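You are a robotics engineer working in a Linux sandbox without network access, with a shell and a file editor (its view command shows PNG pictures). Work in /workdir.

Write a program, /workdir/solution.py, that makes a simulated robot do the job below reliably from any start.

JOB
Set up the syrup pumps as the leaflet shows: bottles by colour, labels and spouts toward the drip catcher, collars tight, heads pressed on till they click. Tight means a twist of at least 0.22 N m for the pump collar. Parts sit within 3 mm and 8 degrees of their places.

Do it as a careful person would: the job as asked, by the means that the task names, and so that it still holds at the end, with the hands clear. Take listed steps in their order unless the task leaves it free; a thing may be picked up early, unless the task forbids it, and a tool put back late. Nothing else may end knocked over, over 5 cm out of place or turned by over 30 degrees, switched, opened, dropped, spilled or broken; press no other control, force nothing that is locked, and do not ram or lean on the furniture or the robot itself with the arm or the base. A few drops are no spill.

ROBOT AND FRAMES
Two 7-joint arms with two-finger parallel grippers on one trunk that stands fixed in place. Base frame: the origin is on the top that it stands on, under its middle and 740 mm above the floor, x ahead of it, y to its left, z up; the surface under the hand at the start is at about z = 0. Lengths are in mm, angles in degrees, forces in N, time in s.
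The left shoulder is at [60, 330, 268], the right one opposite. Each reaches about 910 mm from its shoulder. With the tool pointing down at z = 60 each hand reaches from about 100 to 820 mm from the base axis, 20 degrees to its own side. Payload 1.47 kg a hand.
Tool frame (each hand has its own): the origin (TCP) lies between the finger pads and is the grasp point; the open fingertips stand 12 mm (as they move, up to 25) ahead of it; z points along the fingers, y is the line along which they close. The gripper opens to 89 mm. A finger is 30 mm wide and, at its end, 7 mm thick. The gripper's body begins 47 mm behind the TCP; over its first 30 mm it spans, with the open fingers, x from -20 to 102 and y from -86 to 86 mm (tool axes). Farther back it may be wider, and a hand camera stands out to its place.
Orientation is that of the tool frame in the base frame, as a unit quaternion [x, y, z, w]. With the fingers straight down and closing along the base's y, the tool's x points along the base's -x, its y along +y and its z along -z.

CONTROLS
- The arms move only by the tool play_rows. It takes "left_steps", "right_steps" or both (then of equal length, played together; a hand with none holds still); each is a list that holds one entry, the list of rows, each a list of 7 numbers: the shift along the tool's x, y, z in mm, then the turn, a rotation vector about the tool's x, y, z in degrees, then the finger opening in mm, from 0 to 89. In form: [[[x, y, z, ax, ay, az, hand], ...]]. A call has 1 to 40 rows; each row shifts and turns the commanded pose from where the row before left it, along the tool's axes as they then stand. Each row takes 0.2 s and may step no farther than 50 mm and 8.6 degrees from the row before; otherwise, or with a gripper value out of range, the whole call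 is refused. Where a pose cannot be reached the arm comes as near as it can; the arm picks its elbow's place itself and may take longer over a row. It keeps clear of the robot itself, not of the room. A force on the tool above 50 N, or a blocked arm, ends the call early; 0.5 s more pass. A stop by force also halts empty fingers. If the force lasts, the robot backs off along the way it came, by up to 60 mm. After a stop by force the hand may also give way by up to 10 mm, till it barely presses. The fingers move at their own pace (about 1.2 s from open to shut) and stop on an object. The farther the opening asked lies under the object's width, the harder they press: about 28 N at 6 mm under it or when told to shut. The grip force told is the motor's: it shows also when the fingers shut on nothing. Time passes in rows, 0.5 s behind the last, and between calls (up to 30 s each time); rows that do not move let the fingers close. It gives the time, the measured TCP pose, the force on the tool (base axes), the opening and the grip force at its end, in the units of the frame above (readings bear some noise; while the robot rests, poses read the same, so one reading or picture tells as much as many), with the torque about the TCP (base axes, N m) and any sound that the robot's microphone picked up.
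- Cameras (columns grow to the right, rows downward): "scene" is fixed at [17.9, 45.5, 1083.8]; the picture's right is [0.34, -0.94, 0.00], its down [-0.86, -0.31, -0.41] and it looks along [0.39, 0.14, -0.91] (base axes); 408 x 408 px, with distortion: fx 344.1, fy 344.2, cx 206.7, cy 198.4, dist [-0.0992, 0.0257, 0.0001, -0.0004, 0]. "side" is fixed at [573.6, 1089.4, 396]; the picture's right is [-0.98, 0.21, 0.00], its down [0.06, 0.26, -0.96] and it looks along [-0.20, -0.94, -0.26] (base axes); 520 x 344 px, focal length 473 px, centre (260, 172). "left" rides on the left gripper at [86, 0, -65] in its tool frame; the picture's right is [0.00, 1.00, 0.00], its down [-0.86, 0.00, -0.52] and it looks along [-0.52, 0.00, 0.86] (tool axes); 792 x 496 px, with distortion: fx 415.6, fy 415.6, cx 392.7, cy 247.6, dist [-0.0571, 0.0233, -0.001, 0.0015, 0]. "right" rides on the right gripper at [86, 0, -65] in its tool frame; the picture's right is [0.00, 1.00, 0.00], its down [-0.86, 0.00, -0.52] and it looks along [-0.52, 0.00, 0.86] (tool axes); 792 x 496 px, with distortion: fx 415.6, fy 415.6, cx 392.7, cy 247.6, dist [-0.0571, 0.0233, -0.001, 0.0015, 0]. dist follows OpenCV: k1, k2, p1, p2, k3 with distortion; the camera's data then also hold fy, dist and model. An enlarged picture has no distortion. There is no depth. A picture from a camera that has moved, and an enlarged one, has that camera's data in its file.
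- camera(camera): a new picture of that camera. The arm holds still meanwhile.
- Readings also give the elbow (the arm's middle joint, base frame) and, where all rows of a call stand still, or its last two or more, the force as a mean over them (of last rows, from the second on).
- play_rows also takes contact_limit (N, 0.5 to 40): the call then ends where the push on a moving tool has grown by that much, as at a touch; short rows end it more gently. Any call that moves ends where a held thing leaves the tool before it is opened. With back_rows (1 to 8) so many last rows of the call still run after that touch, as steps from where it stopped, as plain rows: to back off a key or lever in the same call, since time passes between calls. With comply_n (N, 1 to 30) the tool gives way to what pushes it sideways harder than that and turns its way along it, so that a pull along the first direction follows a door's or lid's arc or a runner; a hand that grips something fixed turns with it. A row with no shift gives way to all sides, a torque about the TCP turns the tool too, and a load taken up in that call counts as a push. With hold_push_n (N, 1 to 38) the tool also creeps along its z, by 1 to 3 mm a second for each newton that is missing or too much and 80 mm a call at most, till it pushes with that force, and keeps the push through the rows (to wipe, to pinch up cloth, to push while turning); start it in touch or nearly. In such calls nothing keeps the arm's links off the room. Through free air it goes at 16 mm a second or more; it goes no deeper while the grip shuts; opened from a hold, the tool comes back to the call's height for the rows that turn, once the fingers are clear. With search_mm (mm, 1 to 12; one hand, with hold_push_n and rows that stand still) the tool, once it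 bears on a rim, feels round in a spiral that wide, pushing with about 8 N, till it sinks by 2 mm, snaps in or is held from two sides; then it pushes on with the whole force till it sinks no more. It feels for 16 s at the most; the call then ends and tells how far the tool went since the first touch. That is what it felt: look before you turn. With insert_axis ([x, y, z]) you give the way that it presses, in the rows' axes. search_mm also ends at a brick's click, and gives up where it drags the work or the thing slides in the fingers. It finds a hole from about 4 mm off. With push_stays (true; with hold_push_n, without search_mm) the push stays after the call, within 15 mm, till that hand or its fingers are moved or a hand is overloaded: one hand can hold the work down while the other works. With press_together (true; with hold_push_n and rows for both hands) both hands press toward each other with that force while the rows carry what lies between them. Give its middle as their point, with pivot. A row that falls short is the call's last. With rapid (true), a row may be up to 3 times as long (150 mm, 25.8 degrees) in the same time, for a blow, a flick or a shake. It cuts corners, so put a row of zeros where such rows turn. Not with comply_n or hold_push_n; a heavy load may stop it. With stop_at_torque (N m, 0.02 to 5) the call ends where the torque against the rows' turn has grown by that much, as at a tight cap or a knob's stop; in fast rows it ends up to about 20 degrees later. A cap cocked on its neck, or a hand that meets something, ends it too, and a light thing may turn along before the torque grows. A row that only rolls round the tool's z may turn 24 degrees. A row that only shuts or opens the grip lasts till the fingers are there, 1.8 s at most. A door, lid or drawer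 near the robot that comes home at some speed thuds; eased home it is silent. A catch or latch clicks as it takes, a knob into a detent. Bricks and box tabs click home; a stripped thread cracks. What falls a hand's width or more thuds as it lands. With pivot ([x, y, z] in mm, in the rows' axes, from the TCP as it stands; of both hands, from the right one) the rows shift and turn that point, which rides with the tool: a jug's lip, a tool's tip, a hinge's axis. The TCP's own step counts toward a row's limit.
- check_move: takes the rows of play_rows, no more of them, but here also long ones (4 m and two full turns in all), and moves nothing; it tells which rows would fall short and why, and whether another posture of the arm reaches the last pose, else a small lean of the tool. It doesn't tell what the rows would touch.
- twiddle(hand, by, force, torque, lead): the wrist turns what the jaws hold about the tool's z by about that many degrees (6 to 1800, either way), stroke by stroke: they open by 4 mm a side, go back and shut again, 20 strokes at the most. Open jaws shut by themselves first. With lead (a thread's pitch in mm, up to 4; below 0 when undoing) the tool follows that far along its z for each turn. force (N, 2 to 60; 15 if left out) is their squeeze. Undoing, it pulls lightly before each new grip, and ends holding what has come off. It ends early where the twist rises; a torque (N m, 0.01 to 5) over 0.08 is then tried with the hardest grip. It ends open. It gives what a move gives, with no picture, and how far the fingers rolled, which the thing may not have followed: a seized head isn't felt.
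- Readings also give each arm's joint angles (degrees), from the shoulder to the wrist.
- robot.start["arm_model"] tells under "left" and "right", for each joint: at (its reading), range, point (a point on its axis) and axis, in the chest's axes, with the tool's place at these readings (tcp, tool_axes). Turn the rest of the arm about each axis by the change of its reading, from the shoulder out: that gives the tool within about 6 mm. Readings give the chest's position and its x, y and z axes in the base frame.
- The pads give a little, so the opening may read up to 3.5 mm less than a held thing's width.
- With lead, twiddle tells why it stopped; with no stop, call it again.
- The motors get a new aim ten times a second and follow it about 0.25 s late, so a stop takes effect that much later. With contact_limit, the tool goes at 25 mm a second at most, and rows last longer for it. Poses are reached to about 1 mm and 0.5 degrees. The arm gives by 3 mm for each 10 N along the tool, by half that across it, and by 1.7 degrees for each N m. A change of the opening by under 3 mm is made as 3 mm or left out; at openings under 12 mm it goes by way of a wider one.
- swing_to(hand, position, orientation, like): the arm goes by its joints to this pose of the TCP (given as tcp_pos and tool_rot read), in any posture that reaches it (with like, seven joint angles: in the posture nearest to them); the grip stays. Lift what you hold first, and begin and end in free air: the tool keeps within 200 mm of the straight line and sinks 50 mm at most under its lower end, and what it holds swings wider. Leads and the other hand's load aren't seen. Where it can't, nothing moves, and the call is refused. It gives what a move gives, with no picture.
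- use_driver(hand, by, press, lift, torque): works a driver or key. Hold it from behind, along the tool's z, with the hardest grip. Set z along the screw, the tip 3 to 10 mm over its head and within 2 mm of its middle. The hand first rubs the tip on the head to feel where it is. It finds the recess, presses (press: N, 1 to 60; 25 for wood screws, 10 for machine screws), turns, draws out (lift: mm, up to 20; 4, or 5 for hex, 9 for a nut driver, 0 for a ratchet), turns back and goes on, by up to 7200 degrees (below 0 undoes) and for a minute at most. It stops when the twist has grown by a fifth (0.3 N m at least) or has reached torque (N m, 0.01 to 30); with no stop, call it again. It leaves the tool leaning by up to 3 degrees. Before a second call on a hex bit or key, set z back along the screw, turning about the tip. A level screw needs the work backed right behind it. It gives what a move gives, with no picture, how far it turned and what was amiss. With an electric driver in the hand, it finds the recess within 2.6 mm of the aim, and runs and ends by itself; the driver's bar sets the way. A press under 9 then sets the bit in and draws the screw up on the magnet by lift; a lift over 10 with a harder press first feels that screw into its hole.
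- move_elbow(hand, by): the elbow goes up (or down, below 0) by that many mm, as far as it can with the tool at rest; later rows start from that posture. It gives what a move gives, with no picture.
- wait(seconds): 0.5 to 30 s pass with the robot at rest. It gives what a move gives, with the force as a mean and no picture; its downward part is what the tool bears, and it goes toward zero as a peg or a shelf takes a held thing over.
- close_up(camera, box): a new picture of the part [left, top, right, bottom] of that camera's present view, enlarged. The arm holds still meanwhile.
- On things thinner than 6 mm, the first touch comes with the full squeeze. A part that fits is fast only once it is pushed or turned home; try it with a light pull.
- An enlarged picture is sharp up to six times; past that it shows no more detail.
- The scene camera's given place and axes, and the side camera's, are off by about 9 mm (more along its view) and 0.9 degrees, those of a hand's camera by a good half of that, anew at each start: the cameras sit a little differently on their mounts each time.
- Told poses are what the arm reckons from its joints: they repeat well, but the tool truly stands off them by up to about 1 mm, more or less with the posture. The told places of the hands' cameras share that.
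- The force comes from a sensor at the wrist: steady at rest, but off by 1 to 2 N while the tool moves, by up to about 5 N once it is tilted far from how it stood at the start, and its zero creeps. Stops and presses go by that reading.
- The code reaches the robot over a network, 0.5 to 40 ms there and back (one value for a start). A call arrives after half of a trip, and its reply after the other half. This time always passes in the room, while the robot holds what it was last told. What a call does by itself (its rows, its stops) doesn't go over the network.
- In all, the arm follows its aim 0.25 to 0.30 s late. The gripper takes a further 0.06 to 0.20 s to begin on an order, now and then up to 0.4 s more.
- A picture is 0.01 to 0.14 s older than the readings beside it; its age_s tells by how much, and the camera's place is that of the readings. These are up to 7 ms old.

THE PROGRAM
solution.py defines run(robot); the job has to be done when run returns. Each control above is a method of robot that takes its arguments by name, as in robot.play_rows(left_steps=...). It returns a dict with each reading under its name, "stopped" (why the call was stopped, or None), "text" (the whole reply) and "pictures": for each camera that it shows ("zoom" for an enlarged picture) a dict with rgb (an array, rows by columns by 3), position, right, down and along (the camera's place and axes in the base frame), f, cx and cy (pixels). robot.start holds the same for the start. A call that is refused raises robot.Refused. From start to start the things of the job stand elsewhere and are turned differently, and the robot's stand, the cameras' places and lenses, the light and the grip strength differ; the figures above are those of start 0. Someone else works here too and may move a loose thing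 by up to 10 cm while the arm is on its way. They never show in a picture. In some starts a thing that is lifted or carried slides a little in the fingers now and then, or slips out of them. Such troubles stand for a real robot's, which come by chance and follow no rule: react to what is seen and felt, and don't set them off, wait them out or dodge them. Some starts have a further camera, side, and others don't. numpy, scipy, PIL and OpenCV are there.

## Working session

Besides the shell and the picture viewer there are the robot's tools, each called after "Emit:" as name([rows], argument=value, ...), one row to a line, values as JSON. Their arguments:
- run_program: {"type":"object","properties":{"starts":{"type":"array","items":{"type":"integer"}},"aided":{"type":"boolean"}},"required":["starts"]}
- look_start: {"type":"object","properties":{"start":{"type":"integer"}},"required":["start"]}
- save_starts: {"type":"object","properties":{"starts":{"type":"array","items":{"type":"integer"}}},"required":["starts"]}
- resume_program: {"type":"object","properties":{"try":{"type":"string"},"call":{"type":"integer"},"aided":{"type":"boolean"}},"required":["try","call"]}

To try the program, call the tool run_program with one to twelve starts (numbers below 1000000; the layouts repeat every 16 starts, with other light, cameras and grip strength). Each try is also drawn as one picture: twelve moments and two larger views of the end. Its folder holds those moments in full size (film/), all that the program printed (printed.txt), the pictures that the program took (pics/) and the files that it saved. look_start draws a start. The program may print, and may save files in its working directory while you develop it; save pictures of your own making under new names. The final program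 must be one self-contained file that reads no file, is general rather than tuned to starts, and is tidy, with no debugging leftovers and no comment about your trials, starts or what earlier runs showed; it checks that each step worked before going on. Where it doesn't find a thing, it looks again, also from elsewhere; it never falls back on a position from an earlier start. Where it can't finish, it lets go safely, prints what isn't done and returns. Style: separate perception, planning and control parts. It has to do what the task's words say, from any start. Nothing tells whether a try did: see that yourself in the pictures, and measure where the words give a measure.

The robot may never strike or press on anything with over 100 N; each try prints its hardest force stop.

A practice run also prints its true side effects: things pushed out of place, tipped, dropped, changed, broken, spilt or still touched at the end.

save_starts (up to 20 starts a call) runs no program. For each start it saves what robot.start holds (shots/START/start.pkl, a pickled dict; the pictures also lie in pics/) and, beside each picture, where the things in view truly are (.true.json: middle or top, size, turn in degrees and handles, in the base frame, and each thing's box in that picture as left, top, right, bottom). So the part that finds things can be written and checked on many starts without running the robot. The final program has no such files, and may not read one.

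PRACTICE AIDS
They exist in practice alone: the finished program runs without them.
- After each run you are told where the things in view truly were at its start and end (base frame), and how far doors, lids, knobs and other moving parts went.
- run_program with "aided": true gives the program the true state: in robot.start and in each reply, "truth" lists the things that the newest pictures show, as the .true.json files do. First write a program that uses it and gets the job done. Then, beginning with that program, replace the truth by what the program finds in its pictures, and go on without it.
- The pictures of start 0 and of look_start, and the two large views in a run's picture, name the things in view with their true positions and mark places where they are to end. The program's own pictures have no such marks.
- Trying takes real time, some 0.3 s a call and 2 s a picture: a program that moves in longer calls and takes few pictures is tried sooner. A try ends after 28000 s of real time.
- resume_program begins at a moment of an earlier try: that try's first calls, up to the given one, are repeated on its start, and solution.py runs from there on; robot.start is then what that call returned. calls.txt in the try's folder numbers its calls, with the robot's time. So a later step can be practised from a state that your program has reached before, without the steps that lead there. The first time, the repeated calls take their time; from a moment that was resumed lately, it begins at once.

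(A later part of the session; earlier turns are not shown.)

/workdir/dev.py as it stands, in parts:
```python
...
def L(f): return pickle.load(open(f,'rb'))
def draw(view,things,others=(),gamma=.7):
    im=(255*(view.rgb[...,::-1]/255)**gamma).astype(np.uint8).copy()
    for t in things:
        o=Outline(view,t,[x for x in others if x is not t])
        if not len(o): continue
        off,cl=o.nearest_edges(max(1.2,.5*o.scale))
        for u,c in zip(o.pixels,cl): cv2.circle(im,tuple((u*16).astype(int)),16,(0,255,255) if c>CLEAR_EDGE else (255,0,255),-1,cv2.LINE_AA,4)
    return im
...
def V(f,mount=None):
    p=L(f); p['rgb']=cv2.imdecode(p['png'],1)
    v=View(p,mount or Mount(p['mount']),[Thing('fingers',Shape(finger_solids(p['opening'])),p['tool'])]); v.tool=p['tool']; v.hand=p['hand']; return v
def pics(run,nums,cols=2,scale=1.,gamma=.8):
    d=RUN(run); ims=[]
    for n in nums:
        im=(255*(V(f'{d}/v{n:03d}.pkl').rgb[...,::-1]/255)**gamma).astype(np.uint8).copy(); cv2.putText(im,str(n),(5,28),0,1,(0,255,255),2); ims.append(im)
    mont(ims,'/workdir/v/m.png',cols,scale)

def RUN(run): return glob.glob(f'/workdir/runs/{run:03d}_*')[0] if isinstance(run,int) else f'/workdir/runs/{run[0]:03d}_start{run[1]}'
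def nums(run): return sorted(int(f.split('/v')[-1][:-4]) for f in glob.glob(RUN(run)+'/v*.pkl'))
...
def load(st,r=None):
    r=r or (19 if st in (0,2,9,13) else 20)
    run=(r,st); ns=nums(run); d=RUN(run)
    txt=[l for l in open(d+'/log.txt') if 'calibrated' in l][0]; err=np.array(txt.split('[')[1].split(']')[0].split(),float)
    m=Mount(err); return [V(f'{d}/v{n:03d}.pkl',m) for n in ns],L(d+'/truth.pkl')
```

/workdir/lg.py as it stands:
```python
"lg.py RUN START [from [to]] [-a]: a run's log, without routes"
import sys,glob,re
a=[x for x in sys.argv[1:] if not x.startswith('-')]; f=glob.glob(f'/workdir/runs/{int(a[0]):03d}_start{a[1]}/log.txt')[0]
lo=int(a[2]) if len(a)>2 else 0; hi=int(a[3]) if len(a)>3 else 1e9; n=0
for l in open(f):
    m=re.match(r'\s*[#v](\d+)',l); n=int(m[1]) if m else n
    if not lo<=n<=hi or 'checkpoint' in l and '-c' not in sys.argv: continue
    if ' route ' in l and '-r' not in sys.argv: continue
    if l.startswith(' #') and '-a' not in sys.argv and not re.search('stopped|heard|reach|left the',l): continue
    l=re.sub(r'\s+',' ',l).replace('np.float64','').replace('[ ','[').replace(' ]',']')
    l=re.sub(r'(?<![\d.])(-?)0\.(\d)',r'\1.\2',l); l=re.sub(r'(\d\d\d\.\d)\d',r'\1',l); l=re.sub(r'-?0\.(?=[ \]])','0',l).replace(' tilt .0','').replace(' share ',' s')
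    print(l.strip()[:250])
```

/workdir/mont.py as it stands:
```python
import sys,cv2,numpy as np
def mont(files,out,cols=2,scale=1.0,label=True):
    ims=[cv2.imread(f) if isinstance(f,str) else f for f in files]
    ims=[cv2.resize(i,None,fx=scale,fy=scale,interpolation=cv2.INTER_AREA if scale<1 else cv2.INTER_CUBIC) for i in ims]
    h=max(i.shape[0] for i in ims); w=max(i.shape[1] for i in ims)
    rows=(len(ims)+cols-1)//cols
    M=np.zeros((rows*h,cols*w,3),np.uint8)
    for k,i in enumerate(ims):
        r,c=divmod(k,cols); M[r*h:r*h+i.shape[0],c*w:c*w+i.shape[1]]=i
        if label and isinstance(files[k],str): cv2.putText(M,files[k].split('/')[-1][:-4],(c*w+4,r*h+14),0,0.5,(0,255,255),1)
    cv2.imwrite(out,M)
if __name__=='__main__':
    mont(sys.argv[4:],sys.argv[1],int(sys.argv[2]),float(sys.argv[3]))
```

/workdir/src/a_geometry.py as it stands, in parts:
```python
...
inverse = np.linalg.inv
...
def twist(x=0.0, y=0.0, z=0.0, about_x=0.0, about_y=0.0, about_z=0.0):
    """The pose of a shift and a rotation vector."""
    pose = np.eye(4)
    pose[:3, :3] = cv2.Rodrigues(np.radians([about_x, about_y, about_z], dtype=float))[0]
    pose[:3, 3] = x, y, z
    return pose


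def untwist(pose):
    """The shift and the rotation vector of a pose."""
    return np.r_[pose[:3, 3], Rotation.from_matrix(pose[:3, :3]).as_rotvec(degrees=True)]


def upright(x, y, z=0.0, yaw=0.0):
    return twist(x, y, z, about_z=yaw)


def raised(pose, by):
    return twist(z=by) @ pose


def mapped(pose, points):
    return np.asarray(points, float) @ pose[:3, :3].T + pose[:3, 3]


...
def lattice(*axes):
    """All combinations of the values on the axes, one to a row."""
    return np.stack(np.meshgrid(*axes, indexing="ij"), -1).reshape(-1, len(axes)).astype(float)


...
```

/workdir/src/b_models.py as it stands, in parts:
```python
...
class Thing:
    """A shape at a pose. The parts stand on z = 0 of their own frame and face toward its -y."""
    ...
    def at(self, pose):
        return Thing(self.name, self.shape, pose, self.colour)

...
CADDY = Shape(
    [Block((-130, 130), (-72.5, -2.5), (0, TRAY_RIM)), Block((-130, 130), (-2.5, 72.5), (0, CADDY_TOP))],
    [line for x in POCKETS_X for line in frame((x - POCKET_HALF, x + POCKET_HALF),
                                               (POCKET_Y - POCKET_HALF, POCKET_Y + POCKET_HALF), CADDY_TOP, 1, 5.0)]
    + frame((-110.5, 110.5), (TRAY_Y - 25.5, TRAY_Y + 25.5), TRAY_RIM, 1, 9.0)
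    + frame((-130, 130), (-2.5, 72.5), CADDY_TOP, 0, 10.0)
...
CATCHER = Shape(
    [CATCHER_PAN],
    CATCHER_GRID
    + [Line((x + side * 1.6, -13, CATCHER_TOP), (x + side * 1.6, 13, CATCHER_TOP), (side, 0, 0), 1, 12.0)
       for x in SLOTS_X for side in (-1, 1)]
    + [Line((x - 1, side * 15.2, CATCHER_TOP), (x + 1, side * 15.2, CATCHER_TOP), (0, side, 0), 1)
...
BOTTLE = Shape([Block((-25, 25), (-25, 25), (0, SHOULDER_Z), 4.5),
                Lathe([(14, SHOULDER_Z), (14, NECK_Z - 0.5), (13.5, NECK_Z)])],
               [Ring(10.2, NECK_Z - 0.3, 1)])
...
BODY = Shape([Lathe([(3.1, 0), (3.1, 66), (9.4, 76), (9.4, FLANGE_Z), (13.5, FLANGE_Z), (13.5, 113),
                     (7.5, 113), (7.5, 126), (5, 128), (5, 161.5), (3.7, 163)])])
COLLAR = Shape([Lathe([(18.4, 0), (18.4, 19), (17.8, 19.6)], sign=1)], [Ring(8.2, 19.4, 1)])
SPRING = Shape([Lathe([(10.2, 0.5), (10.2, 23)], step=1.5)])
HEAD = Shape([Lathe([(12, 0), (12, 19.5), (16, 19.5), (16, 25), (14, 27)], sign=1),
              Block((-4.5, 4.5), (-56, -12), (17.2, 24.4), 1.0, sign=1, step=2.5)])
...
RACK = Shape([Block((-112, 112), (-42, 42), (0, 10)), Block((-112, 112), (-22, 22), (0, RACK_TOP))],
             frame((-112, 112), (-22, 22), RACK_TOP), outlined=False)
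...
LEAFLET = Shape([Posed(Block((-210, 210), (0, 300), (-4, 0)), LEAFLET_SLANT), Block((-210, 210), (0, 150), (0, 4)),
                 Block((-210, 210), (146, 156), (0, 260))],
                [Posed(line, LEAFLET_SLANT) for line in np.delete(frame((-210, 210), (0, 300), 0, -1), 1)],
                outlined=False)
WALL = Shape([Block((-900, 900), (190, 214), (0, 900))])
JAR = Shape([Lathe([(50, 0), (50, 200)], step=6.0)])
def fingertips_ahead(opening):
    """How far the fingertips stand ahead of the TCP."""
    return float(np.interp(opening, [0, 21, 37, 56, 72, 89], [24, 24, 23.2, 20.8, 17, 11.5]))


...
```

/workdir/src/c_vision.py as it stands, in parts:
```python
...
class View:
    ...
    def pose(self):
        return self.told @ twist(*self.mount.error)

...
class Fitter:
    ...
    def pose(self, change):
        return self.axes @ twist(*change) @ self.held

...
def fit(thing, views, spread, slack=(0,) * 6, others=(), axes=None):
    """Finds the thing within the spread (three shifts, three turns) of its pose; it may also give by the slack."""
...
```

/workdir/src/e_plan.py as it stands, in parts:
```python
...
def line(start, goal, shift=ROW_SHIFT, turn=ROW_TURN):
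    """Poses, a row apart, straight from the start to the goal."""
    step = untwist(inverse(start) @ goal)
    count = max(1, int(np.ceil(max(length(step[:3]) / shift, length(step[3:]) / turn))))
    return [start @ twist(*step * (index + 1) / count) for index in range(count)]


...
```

```bash
cd /workdir && ls runs/022_start3 | head -20; ls runs/022_start3/film; sed -n 88,92p runs/022_start3/calls.txt | cut -c1-400; python3 lg.py 22 3 84 92 -a -r | cut -c1-200; python3 lg.py 22 3 372 423 -a -r | grep -v "v3[89]\|v4[01]" | cut -c1-150
```

```text
calls.txt
film
film.png
log.txt
pics
printed.txt
solution.py
state051.pkl
state068.pkl
state082.pkl
state129.pkl
state143.pkl
state157.pkl
state171.pkl
state186.pkl
state200.pkl
state214.pkl
state221.pkl
state235.pkl
state242.pkl
00_0s.png
01_26s.png
02_79s.png
03_109s.png
04_138s.png
05_186s.png
06_260s.png
07_322s.png
08_409s.png
09_643s.png
10_860s.png
11_1015s.png
88 167.1 s play_rows
89 167.2 s close_up
90 174.3 s play_rows
91 176.8 s play_rows
92 182.7 s play_rows
v84 sight bottle [[715.1 599.4 0] yaw -126.5 s.83 n 182] [-.48 1.17 0 0 0 -1.77]
#85 160s l 2r at [711.8 596.8 149.7] F[-.7 0 0] T[0 -.11 0] op 70.4/.0 j7 9
#86 164s l 14r {'contact_limit': 6} at [712. 597. 94.6] F[-.3 -.1 -.5] T[.04 -.06 0] op 70.4/.1 j7 8
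#87 166s l 1r at [712. 596.9 94.5] F[-.2 0 -.2] T[.01 -.03 .01] op 50.0/27.6 j7 8
#88 167s l 5r at [711.7 597.4 139.6] F[-.1 .1 -1.1] T[0 -.03 0] op 50.0/26.8 j7 9
v89 in hand bottle [[713.5 600.0 44.96] yaw -126.4 tilt .2 s.74 n 100] [-.39 -.22 .06 .09 -.23 -.01]
v89 route 12.35 30
#90 174s l 31r at [453.3 152.3 199.1] F[-.2 .1 -.9] T[0 -.04 .01] op 50.0/27.7 j7 -0 {'left hand out of reach, approached as far as the arm can': "row 29 (row 29: the arm would meet the robot's body; 
v90 SETBACK the left arm was stopped: out of reach
#91 177s l 10r at [453.2 151.5 329.5] F[-.3 .1 -1.1] T[0 -.08 0] op 50.0/27.8 j7 0
v91 route 22.00 25
#92 183s l 26r at [713.6 596.2 139.9] F[-.4 .2 -1.2] T[-.02 -.09 -.01] op 50.0/27.5 j7 6
#372 919s l 6r at [456.5 153.9 271.6] F[.2 .4 -.8] T[-.07 .04 -.01] op 60.4/.1 j7 -13
v373 sight head [[457.4 152.8 169.4] yaw -156.7 s.86 n 103] [-.37 .35 -.58 0 0 -.29]
v373 fastened (((449.0 170.0 184.0) -156.0 0 (169.0 198.0)))
v373 step (install head 2)
v373 plan <head [168. -174. 0] 20> 90 0 4.36
v373 route 22.00 14
#374 922s l 15r at [176.1 -171.7 111.8] F[0 .3 -.7] T[-.06 .01 0] op 48.5/.0 j7 17 {'left hand out of reach, approached as far as the arm can': 'row 1
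v374 SETBACK the left arm was stopped: out of reach
#375 923s l 10r at [176. -171.4 112.7] F[.3 .4 -.7] T[-.07 .05 0] op 48.5/.1 j7 16 {'left hand out of reach, approached as far as the arm can': 'row 1
v375 route 22.00 26
#376 929s l 27r at [532.3 287.5 348.9] F[-.1 .4 -.7] T[-.07 -.02 0] op 88.4/.0 j7 133
v377 route 22.00 6
#378 931s l 7r at [489.4 527.1 349.4] F[.4 .1 -.8] T[-.03 .04 -.02] op 88.4/.1 j7 134
v379 route 22.00 6
#380 933s l 7r at [332.7 714.8 349.3] F[.2 .3 -.7] T[-.05 .01 -.01] op 88.4/.1 j7 135
#382 936s l 9r at [377.5 679.5 349.5] F[.4 .3 -.6] T[-.04 .09 .01] op 88.4/.0 j7 101
#384 937s l 5r at [460.4 578.6 349.6] F[.1 .4 -.5] T[-.06 .03 .02] op 88.4/.0 j7 101
#386 939s l 5r at [512.9 459.1 349.7] F[.1 0 -.5] T[0 .03 0] op 88.4/.0 j7 101
#388 940s l 5r at [530.6 329.5 349.5] F[.2 .5 -.7] T[-.06 .02 .01] op 88.4/.0 j7 101
#390 942s l 5r at [511.7 200.2 350.5] F[0 .2 -.7] T[-.02 -.01 -.01] op 88.4/.1 j7 101
#392 944s l 5r at [458.7 80.8 349.5] F[-.1 0 -.7] T[.01 -.04 -.02] op 88.4/.1 j7 101
#394 945s l 5r at [373.7 -19.3 349.9] F[0 .5 -1.] T[-.06 -.04 -.02] op 88.4/.0 j7 101
#396 947s l 5r at [265.4 -92.1 349.4] F[.2 0 -.7] T[.01 -.02 0] op 88.4/.1 j7 101
#398 949s l 5r at [140.9 -132.9 349.8] F[.1 .2 -.9] T[-.04 -.05 -.02] op 88.4/.0 j7 101
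#400 954s l 25r at [112.6 34.4 350] F[.2 .3 -.4] T[-.05 .05 0] op 88.4/.1 j7 -102
#402 956s l 6r at [261.2 107.4 349.2] F[-.1 .3 -.5] T[-.06 0 .01] op 88.4/.0 j7 -94
#404 958s l 6r at [347.8 246.8 350.2] F[.2 .3 -.5] T[-.08 .04 -.01] op 88.4/.1 j7 -85
#406 960s l 6r at [348.5 412.6 349.6] F[0 .2 -.8] T[-.07 0 -.01] op 88.4/.0 j7 -76
#408 962s l 6r at [261.4 552.4 349.6] F[-.1 .2 -.4] T[-.03 -.04 -.01] op 88.4/.1 j7 -67
#410 994s l 8r at [340 744.1 349.7] F[-.3 .4 -.7] T[-.06 -.04 .01] op 88.4/.1 j7 -100
#412 996s l 6r at [470.2 616. 349.9] F[-.4 .4 -.3] T[-.07 -.07 .01] op 88.4/.0 j7 -100
#414 998s l 6r at [544.8 450.6 349.9] F[.2 .4 -.9] T[-.09 .05 -.01] op 88.4/.1 j7 -100
#416 1000s l 6r at [556.3 268.3 350.2] F[.1 .2 -.9] T[-.04 .01 0] op 88.4/.0 j7 -99
#418 1002s l 6r at [501. 95.2 350.9] F[-.3 .2 -.9] T[-.05 -.03 .01] op 88.4/.0 j7 -100
#420 1003s l 6r at [387.7 -47.6 350.4] F[-.1 .2 -.5] T[-.03 0 .02] op 88.4/.0 j7 -100
v421 route 22.00 5
#422 1005s l 6r at [290.8 -112.5 350] F[-.1 .2 -.7] T[-.03 0 0] op 88.4/.1 j7 -101 {'left hand out of reach, approached as far as the arm can': 'row 4
v422 SETBACK the left arm was stopped: out of reach
#423 1006s l 10r at [292.2 -112.5 355.6] F[-.4 -.4 -.5] T[.03 -.02 -.01] op 88.4/.0 j7 -102 {'left hand out of reach, approached as far as the arm can
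v423 route 22.00 41
```

View /workdir/runs/022_start3/film.png

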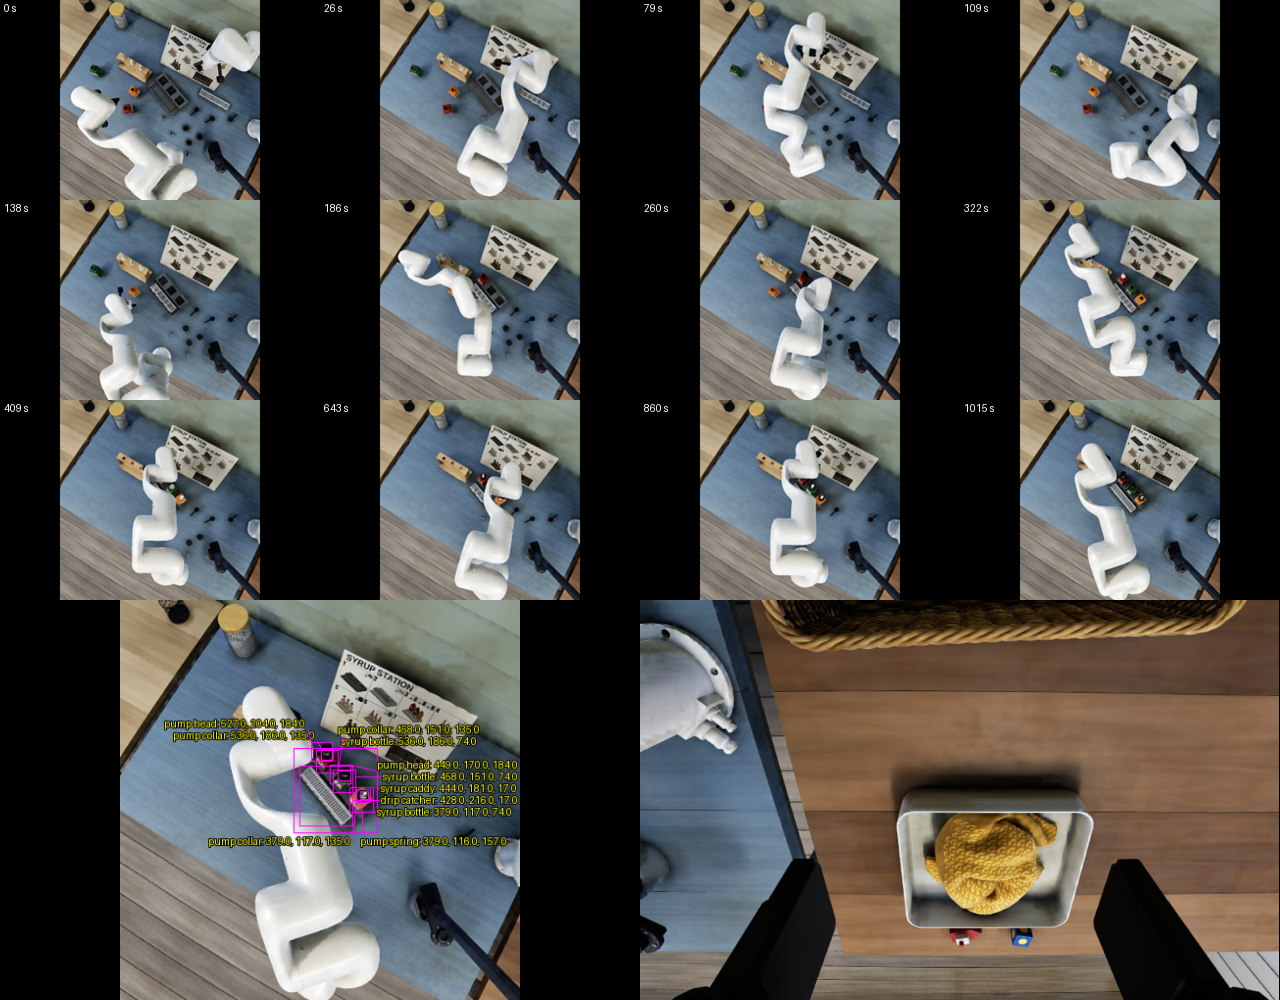

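```bash
cd /workdir && python3 - <<'E'
import pickle,glob
s=pickle.load(open('shots/3/start.pkl','rb'))
print(s.keys())
am=s['arm_model']
for side in am:
    print(side)
    v=am[side]
    if isinstance(v,dict):
        for k,x in v.items(): print(' ',k,x)
    else: print(v)
E
cat x/p1.py
```

```text
dict_keys(['stopped', 'text', 'time_s', 'left_tcp_pos', 'left_tool_rot', 'left_ft_force', 'left_ft_torque', 'left_opening', 'left_gripper_force', 'left_joint angles', 'left_elbow', 'right_tcp_pos', 'right_tool_rot', 'right_ft_force', 'right_ft_torque', 'right_opening', 'right_gripper_force', 'right_joint angles', 'right_elbow', 'chest position', 'chest axes', 'pictures', 'arm_model'])
left
  at [-60.09, -17.35, 28.02, 115.77, 8.18, 79.72, 145.4]
  range [[-175.0, 175.0], [-116.0, 118.0], [-175.0, 175.0], [-3.0, 181.0], [-175.0, 175.0], [-95.0, 178.0], [-175.0, 175.0]]
  point [[60.0, 330.0, 0.0], [60.0, 330.0, 0.0], [16.4, 254.2, 279.7], [59.9, 280.3, 293.5], [354.7, 470.5, 308.1], [354.7, 470.5, 308.1], [417.3, 513.7, 211.2]]
  axis [[0.0, 0.0, -1.0], [-0.8668, 0.4986, 0.0], [0.1487, 0.2585, -0.9545], [-0.5416, 0.8289, 0.1401], [-0.8097, -0.5592, 0.1778], [-0.5682, 0.8229, 0.0], [-0.0005, -0.0004, 1.0]]
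  slides [False, False, False, False, False, False, False]
  tcp [417.4, 513.8, 61.4]
  tool_axes [[-1.0, -0.0006, -0.0005], [-0.0006, 1.0, 0.0004], [0.0005, 0.0004, -1.0]]
right
  at [28.14, 8.36, 11.29, 81.02, -1.65, 90.82, -140.73]
  range [[-175.0, 175.0], [-116.0, 118.0], [-175.0, 175.0], [-3.0, 181.0], [-175.0, 175.0], [-95.0, 178.0], [-175.0, 175.0]]
  point [[60.0, -330.0, 0.0], [60.0, -330.0, 0.0], [97.6, -309.9, 289.9], [137.6, -276.8, 282.4], [403.3, -62.3, 364.6], [403.3, -62.3, 364.6], [462.0, -14.3, 267.5]]
  axis [[0.0, 0.0, 1.0], [-0.4716, 0.8818, 0.0], [0.1282, 0.0686, 0.9894], [-0.6333, 0.7734, 0.0285], [0.7739, 0.6332, 0.0136], [-0.6332, 0.774, -0.0003], [-0.0003, -0.0006, -1.0]]
  slides [False, False, False, False, False, False, False]
  tcp [462.0, -14.4, 117.7]
  tool_axes [[-1.0, -0.0004, 0.0003], [-0.0004, 1.0, -0.0006], [-0.0003, -0.0006, -1.0]]
"plans and routes for whole jobs, offline"
import sys; sys.path.insert(0,'/workdir')
import dev
from dev import *
dev.NOTE=lambda *a:None
SH=dict(caddy=CADDY,catcher=CATCHER,bottle=BOTTLE,body=BODY,collar=COLLAR,spring=SPRING,head=HEAD,rack=RACK,wall=WALL,leaflet=LEAFLET)
class H: pass
for st in map(int,sys.argv[1:]):
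    B=L(f'v/bench{st}.pkl'); j=object.__new__(Job); b=j.bench=Bench(); j.idle=H(); j.idle.opening=89; j.idle.aim=tool_pose((-170,-560,338),0); t0=time.time()
    b.caddy=Thing('caddy',CADDY,B['caddy']); b.loose=[Thing(n,SH[n],p,c) for n,p,c in B['loose']]; b.fixtures=[Thing(n,SH[n],p) for n,p in B['fix']]
    for t in b.loose:
        tt=sorted([u for u in B['T'] if t.name in u['name']],key=lambda u:length(t.pose[:2,3]-u['centre'][:2]))[0]
        if t.name=='bottle': t.pose=upright(*t.pose[:3,3],tt['yaw'])
    at=SURVEYS[0][-1]; out=[]
    for name,pocket in SLOTS:
        try: part,plan=j.choose(name,pocket)
        except Setback as e:
            out.append(f'{name}:NONE{[t.pose[:2,3].round() for t in b.loose if t.name==name]}'); part=[t for t in b.loose if t.name==name][0]; b.loose.remove(part); b.placed[name,pocket]=part.at(b.place_of(name,pocket)); continue
        g=grasp_pose(part,plan.turn,plan.lean); h=HOLDS[name]
        _,k1=route('left',at,drawn_out(name,g,HOVER),h.width+h.spare,j.obstacles())
        load=part.at(inverse(g)@part.pose); b.loose.remove(part); at=raised(plan.place,HOVERS[name])@inverse(load.pose)
        _,k2=route('left',raised(g,h.lift),at,h.width,j.obstacles(),load)
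        b.placed[name,pocket]=part.at(plan.place); at=raised(plan.place,60)@inverse(load.pose)
        out.append(f'{name[:2]}{plan.cost:.0f}'+(f'/L{plan.lean}' if plan.lean else '')+(f'(r{k1:.0f},{k2:.0f})' if min(k1,k2)<5 else ''))
    print(st,*out,f'{time.time()-t0:.0f}s',flush=True)
```

```bash
cd /workdir && python3 lg.py 22 10 68 96 -a | cut -c1-190; python3 lg.py 22 10 316 330 -a | cut -c1-170; python3 - <<'E'
from dev import *
print([n for n in nums((22,10)) if 66<n<97 or 315<n<325])
E
```

```text
#68 121s l 1r at [353.4 94.2 45.5] F[-.1 -.1 -.2] T[.01 -.02 -.01] op 54.4/.0 j7 27
#69 123s l 7r at [348.8 87.8 104.5] F[-.2 -.5 -.3] T[.08 -.04 0] op 54.4/.1 j7 13
v70 sight catcher [[356.9 98.32 8.12] yaw 146.6 s.96 n 197] [-.79 .56 .12 0 0 -.03]
v70 placed catcher 1 (((356.0 99.00 17.00) -33.00 0 (8.00 25.00)))
v70 step (install bottle 0)
v70 plan <bottlered [514. 486. 0] 128> 90 0 7.10
#71 127s l 19r at [514.3 485.5 169.4] F[0 -.1 -.2] T[.01 .01 0] op 69.6/.0 j7 20
v72 sight bottle [[514.9 485.9 0] yaw 127.4 s.74 n 180] [-.31 -.83 0 0 0 -.57]
#73 128s l 2r at [514.7 485.6 150.4] F[0 0 -.2] T[0 0 0] op 69.6/.2 j7 20
#74 132s l 14r {'contact_limit': 6} at [515. 486.1 95.4] F[.1 0 0] T[0 .02 .01] op 69.6/.0 j7 21
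#75 133s l 1r at [515. 486.1 95.5] F[0 0 .1] T[-.01 .02 0] op 50.0/24.0 j7 21
#76 135s l 5r at [514.9 485.6 140.4] F[.3 0 -.9] T[.01 .04 0] op 50.0/23.5 j7 20
v77 in hand bottle [[515.2 485.8 44.9] yaw 127.4 tilt .5 s.50 n 119] [1.09 .19 0 .22 -.41 -.04]
v77 slid bottle [[513.7 483.7 42.48] yaw 127.4 tilt .2 s.87 n 131] [-1.63 .73 2.42 .05 -.23 -.02]
#78 141s l 28r at [323.4 203.3 145.2] F[-.1 0 -.5] T[.01 -.02 0] op 50.0/23.4 j7 -108
v79 in hand bottle [[326.7 209.8 47.24] yaw -33.52 tilt 1.1 s.56 n 112] [-4.05 .19 .07 .08 -1.09 .02]
v79 slid bottle [[323.5 205.4 42.92] yaw -33.57 tilt 4.3 s.47 n 118] [-6.34 -.17 4.44 -.32 4.25 .07]
v79 sight caddy [[376.4 130.5 0] yaw -33.31 s.82 n 159] [-.55 -.7 0 0 0 .03]
#80 143s l 3r at [321.6 199.5 138.] F[.2 -.2 -.7] T[.03 .02 -.01] op 50.0/23.0 j7 -108
#81 144s l 11r {'contact_limit': 4} at [321.3 199.7 129.1] F[0 .3 .5] T[0 .05 -.01] op 50.0/23.3 j7 -108 {'stopped': 'row 5: touch'}
v81 lowered [.26 .47 21.02 -.01 -.21 -.21] [0 .3 .5]
#82 161s l 12r {'hold_push_n': 8, 'insert_axis': [-.020596848221845467, .0002682194034720406, .9997878264420296], 'search_mm': 3} at [319.9 197.7 129.2] F[2.1 -.8 4.1] T[-.04 .01 .02] op 50.
#83 162s l 8r {'contact_limit': 4} at [318.7 198. 129.] F[.5 -.4 .1] T[0 .02 -.01] op 50.0/24.2 j7 -106 {'stopped': 'row 2: touch'}
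v83 lowered [-.71 -2.41 20.92 -.01 -.46 1.33] [.5 -.4 .1]
#84 164s l 3r at [319.9 199.9 144.9] F[.2 0 -1.1] T[0 .03 -.01] op 50.0/24.1 j7 -107
v85 in hand bottle [[321.0 205.7 46.83] yaw -33.81 tilt .7 s.52 n 117] [-.17 .1 .01 -.14 -.19 .03]
v85 slid bottle [[320.9 205.8 46.99] yaw -33.84 tilt .8 s.53 n 118] [-.14 .06 -.14 -.22 -.24 .05]
v85 sight caddy [[376.5 130.4 0] yaw -33.20 s.78 n 177] [-.34 -.72 0 0 0 .14]
#86 165s l 3r at [320.7 199.2 137.4] F[0 -.1 -.8] T[.02 .01 0] op 50.0/23.7 j7 -107
#87 166s l 11r {'contact_limit': 4} at [321.5 199.5 129.2] F[0 -.3 .4] T[-.01 .02 -.01] op 50.0/23.7 j7 -107 {'stopped': 'row 5: touch'}
v87 lowered [-.6 .53 21.11 -.11 .34 -.51] [0 -.3 .4]
#88 184s l 12r {'hold_push_n': 8, 'insert_axis': [-.02574224952703217, -.007011523216421284, .9996440242063542], 'search_mm': 3} at [319.4 201.9 128.5] F[.8 -2.3 6.3] T[-.2 .17 .06] op 50.0/
#89 185s l 8r {'contact_limit': 4} at [318.3 202.5 128.8] F[1. -.4 -.2] T[-.02 -.08 -.03] op 50.0/24.2 j7 -108 {'stopped': 'row 2: touch'}
v89 lowered [-3.83 1.44 20.71 -.03 -.24 -1.53] [1. -.4 -.2]
#90 186s l 3r at [320.4 200.4 143.3] F[.1 0 -.8] T[0 .01 -.01] op 50.0/23.8 j7 -106
v91 in hand bottle [[322.4 206.3 45.25] yaw -33.38 tilt .5 s.49 n 116] [-.12 -.36 -.02 .02 .18 .03]
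v91 slid bottle [[322.2 206.0 45.24] yaw -33.40 tilt .6 s.49 n 106] [-.49 -.39 -.05 .01 .65 .05]
v91 sight caddy [[376.9 130.3 0] yaw -33.23 s.79 n 168] [-.02 -.61 0 0 0 .11]
#92 187s l 3r at [320.6 199.6 136.3] F[.1 -.2 -.8] T[.02 .02 -.01] op 50.0/23.6 j7 -106
#93 189s l 11r {'contact_limit': 4} at [320.6 199.5 128.9] F[.3 .1 .1] T[-.03 0 0] op 50.0/24.2 j7 -105 {'stopped': 'row 5: touch'}
v93 lowered [-1.48 .73 20.86 .28 .41 -.16] [.3 .1 .1]
#94 206s l 12r {'hold_push_n': 8, 'insert_axis': [-.015823274798537946, -.008558953186481887, .9998381710531968], 'search_mm': 3} at [323.1 197.9 129.3] F[-1.4 4.7 9.4] T[.35 .02 .25] op 50.
#95 207s l 8r {'contact_limit': 4} at [323.1 197.8 129.2] F[-.2 -.1 .1] T[.03 .06 -.01] op 50.0/23.6 j7 -104 {'stopped': 'row 3: touch'}
v95 lowered [1.2 .86 21.18 .39 .61 -.16] [-.2 -.1 .1]
#96 208s l 3r at [320.4 198.2 143.9] F[.4 -.2 -.9] T[.02 .06 -.02] op 50.0/23.2 j7 -105
v96 SETBACK the bottle does not go in
#316 888s l 15r at [82.6 100.2 107.6] F[.2 -1.1 0] T[.17 .04 -.01] op 36.4/.0 j7 10
v317 sight spring [[83.02 98.2 0] yaw .00 s.97 n 72] [.21 -.71 0 0 0 0]
#318 889s l 2r at [82.6 99.3 87.6] F[0 -.7 -.2] T[.12 0 -.01] op 36.4/.1 j7 10
#319 892s l 14r {'contact_limit': 6} at [82.6 98.8 32.7] F[-.1 -1. 0] T[.15 -.02 -.01] op 36.4/.1 j7 10
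#320 893s l 1r at [82.6 98.8 32.7] F[0 -1. .1] T[.15 0 0] op 16.4/.2 j7 10
#321 895s l 6r at [82.3 98.9 93.] F[-.1 -.6 0] T[.09 -.02 -.01] op 16.4/.1 j7 11
v322 in hand spring [[82.79 97.85 60.29] yaw -.00 s.14 n 29] [.42 .06 .01 -.01 0 0]
v322 slid spring [[83.23 97.41 58.2] yaw .00 tilt .5 s.14 n 29] [1.15 -.1 2.1 .02 -.54 0]
v322 SETBACK the spring does not sit in the fingers as it should
#323 898s l 10r at [82.6 99.3 222.5] F[.1 -.7 -.1] T[.11 .02 -.01] op 16.4/.2 j7 12
#324 899s l 5r at [82.9 99.9 92.7] F[.1 -.7 -.1] T[.1 0 -.01] op 16.4/.1 j7 11
#325 903s l 16r {'contact_limit': 4} at [82.6 99.6 30.1] F[.1 -.8 -.1] T[.11 .01 -.01] op 16.4/.1 j7 10
#326 904s l 1r at [82.6 99.5 30.1] F[0 -.8 0] T[.12 0 0] op 30.4/.1 j7 10
#327 907s l 8r at [82.6 99.5 105.] F[.3 -.9 -.3] T[.13 .04 -.01] op 30.4/.1 j7 11
#328 913s l 28r at [528.4 288.5 351.1] F[.2 -.9 0] T[.14 .02 0] op 88.8/.1 j7 132
#330 915s l 7r at [486.2 528.8 350.6] F[-.1 -.7 -.2] T[.11 -.03 0] op 88.8/.1 j7 133
[70, 72, 77, 79, 85, 91, 317, 322]
```

```bash
cd /workdir && python3 - <<'E'
from dev import *
pics((22,10),[72,77,79,85,317,322],3,.62)
E
```

```text
(no output)
```

View /workdir/v/m.png

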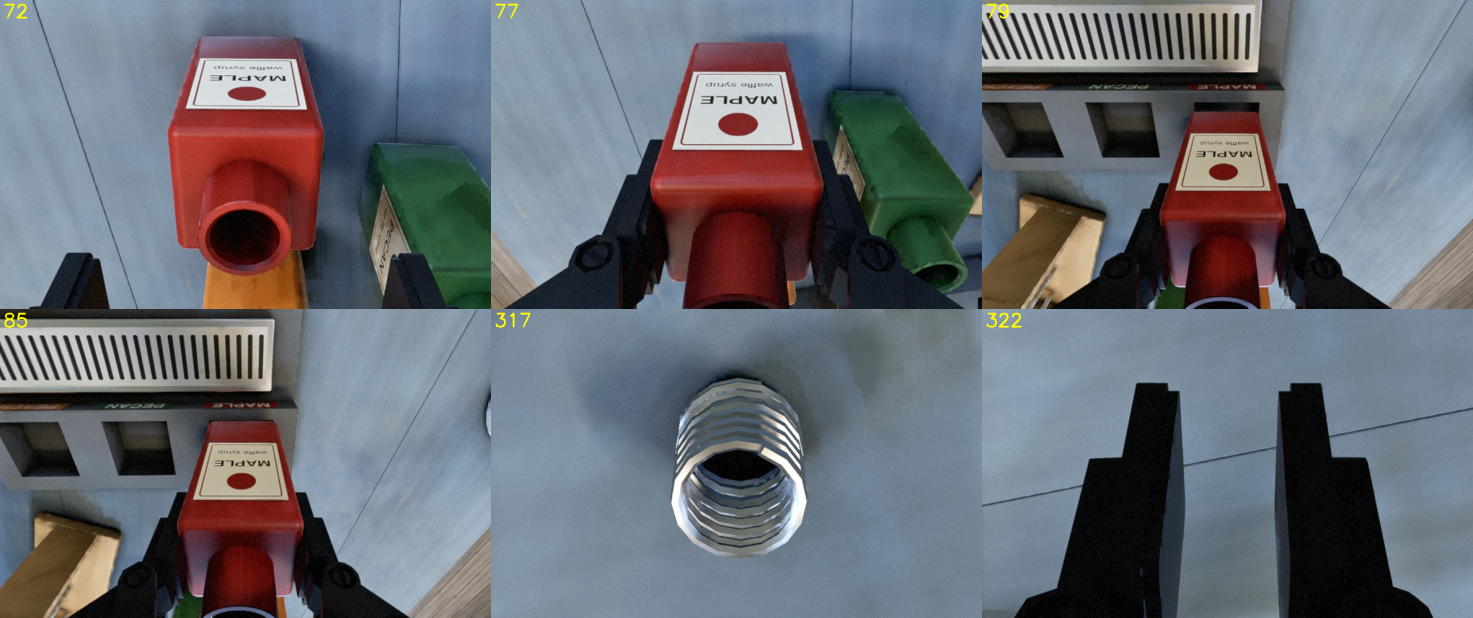

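```bash
cd /workdir && cat > x/h1.py <<'E'
import sys; sys.path.insert(0,'/workdir')
from dev import *
np.set_printoptions(precision=2)
d=RUN((22,10)); ims=[]
v0=V(f'{d}/v077.pkl'); load=inverse(raised(v0.tool,-45))@upright(514.9,485.9,0,127.4); load[1,3]=0
for n in (77,79,85,91):
    v=V(f'{d}/v{n:03d}.pkl'); pinch=v.tool@twist(z=fingertips_ahead(50)-6); t=Thing('bottle',BOTTLE,v.tool@load)
    res=[]
    for g in lattice((-8,0,8),(-8,0,8),(-12,-6,0,6,12)):
        m=fit(t.at(pinch@twist(g[0],0,g[1],0,g[2])@inverse(pinch)@t.pose),[v],(4,0,4,0,4,0),(0,.5,0,.5,0,.5),axes=pinch); res.append(m)
    res.sort(key=lambda m:-m.share)
    for m in res[:3]: print(n,round(m.share,2),m.count,untwist(inverse(pinch)@m.pose@inverse(t.pose)@pinch))
    ims.append(draw(v,[t.at(res[0].pose)]))
mont(ims,'/workdir/v/m.png',2,.8)
E
python3 x/h1.py
```

```text
77 0.9 119 [-1.7  -0.32  2.17  0.03 -0.34 -0.1 ]
77 0.86 131 [-1.73 -0.32  2.39  0.06 -0.4  -0.04]
77 0.85 125 [-1.74 -0.33  2.22  0.03 -0.31 -0.09]
79 0.86 125 [-1.8  -0.43  2.37  0.07  0.02  0.05]
79 0.85 128 [-1.78 -0.43  2.34  0.07 -0.01  0.06]
79 0.84 123 [-1.94 -0.43  2.58  0.07  0.09  0.04]
85 0.87 120 [-1.83 -0.46  2.12 -0.1  -0.24  0.06]
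85 0.81 132 [-1.73 -0.44  2.01 -0.08 -0.32  0.05]
85 0.78 127 [-2.6  -0.45  3.17 -0.11  0.15  0.01]
91 0.88 120 [-1.8  -0.47  1.97 -0.    0.16  0.09]
91 0.85 126 [-1.76 -0.47  1.91  0.    0.13  0.1 ]
91 0.81 120 [-2.3  -0.47  3.23 -0.02  1.31  0.04]
```

View /workdir/v/m.png

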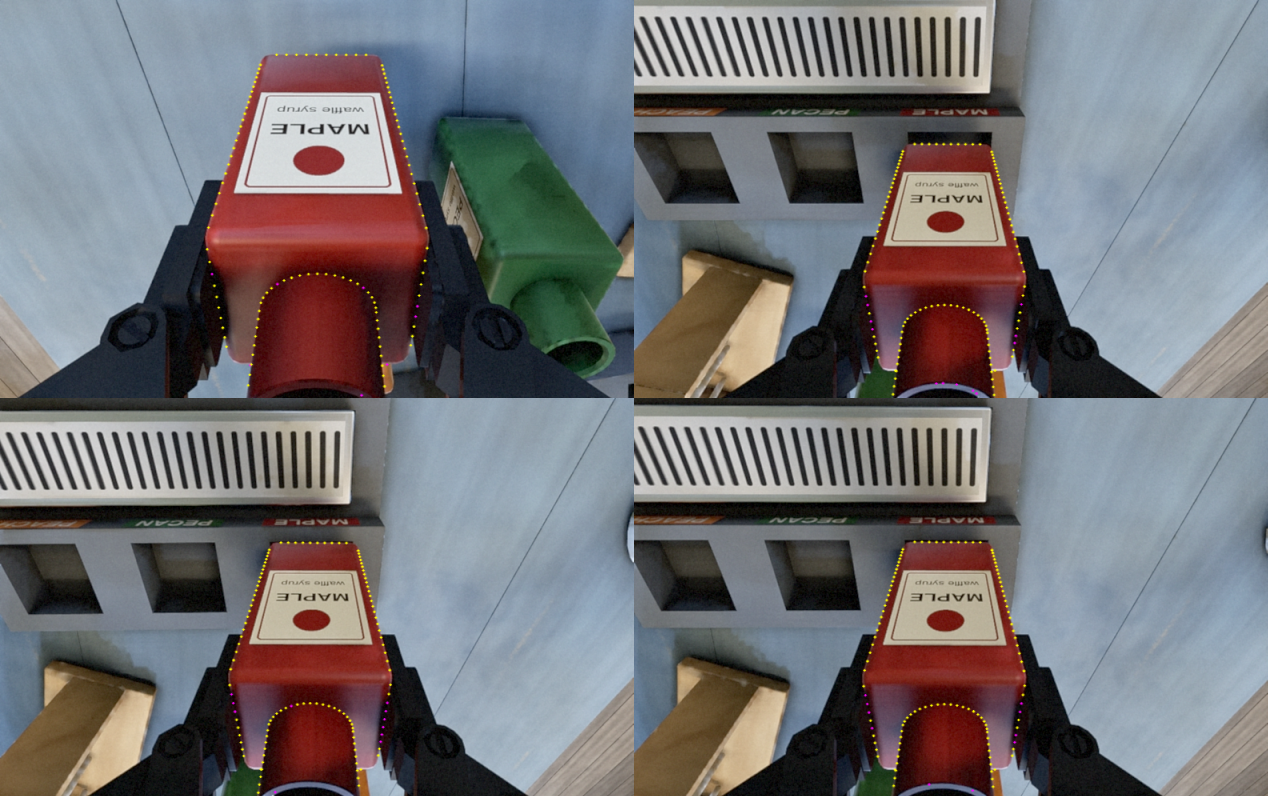

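```bash
cd /workdir && cat > x/lay.py <<'E'
import sys; sys.path.insert(0,'/workdir')
from dev import *
SH=dict(caddy=CADDY,catcher=CATCHER,bottle=BOTTLE,body=BODY,collar=COLLAR,spring=SPRING,head=HEAD,rack=RACK,wall=WALL,leaflet=LEAFLET,jar=JAR)
COL=dict(caddy=(60,60,60),catcher=(160,160,160),bottle=(0,0,220),body=(0,150,0),collar=(0,0,0),spring=(200,120,0),head=(200,0,200),rack=(0,140,200),wall=(100,200,100),leaflet=(200,200,120),jar=(0,200,200))
ims=[]
for st in range(16):
    B=L(f'v/bench{st}.pkl'); im=np.full((330,380,3),255,np.uint8)
    P=lambda p:np.c_[210-p[:,1]*.24,270-p[:,0]*.24].astype(np.int32)
    T=[Thing(n,SH[n],p) for n,p in B['fix']]+[Thing('caddy',CADDY,B['caddy'])]+[Thing(n,SH[n],p,c) for n,p,c in B['loose']]
    for t in T: cv2.fillConvexPoly(im,cv2.convexHull(P(t.points)),COL[t.name])
    cv2.line(im,*map(tuple,P(mapped(B['caddy'],[(-110,-40,0),(110,-40,0)]))),(255,255,255),2)
    for c,r in (((60,330),65),((60,-330),65),((0,0),50)): cv2.circle(im,tuple(P(np.array([c]))[0]),int(r*.24),(0,0,0),1)
    cv2.putText(im,str(st),(5,25),0,.9,(0,0,0),2); cv2.rectangle(im,(0,0),(379,329),(0,0,0)); ims.append(im)
mont(ims,'v/m.png',4,1)
E
python3 x/lay.py
```

```text
(no output)
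```

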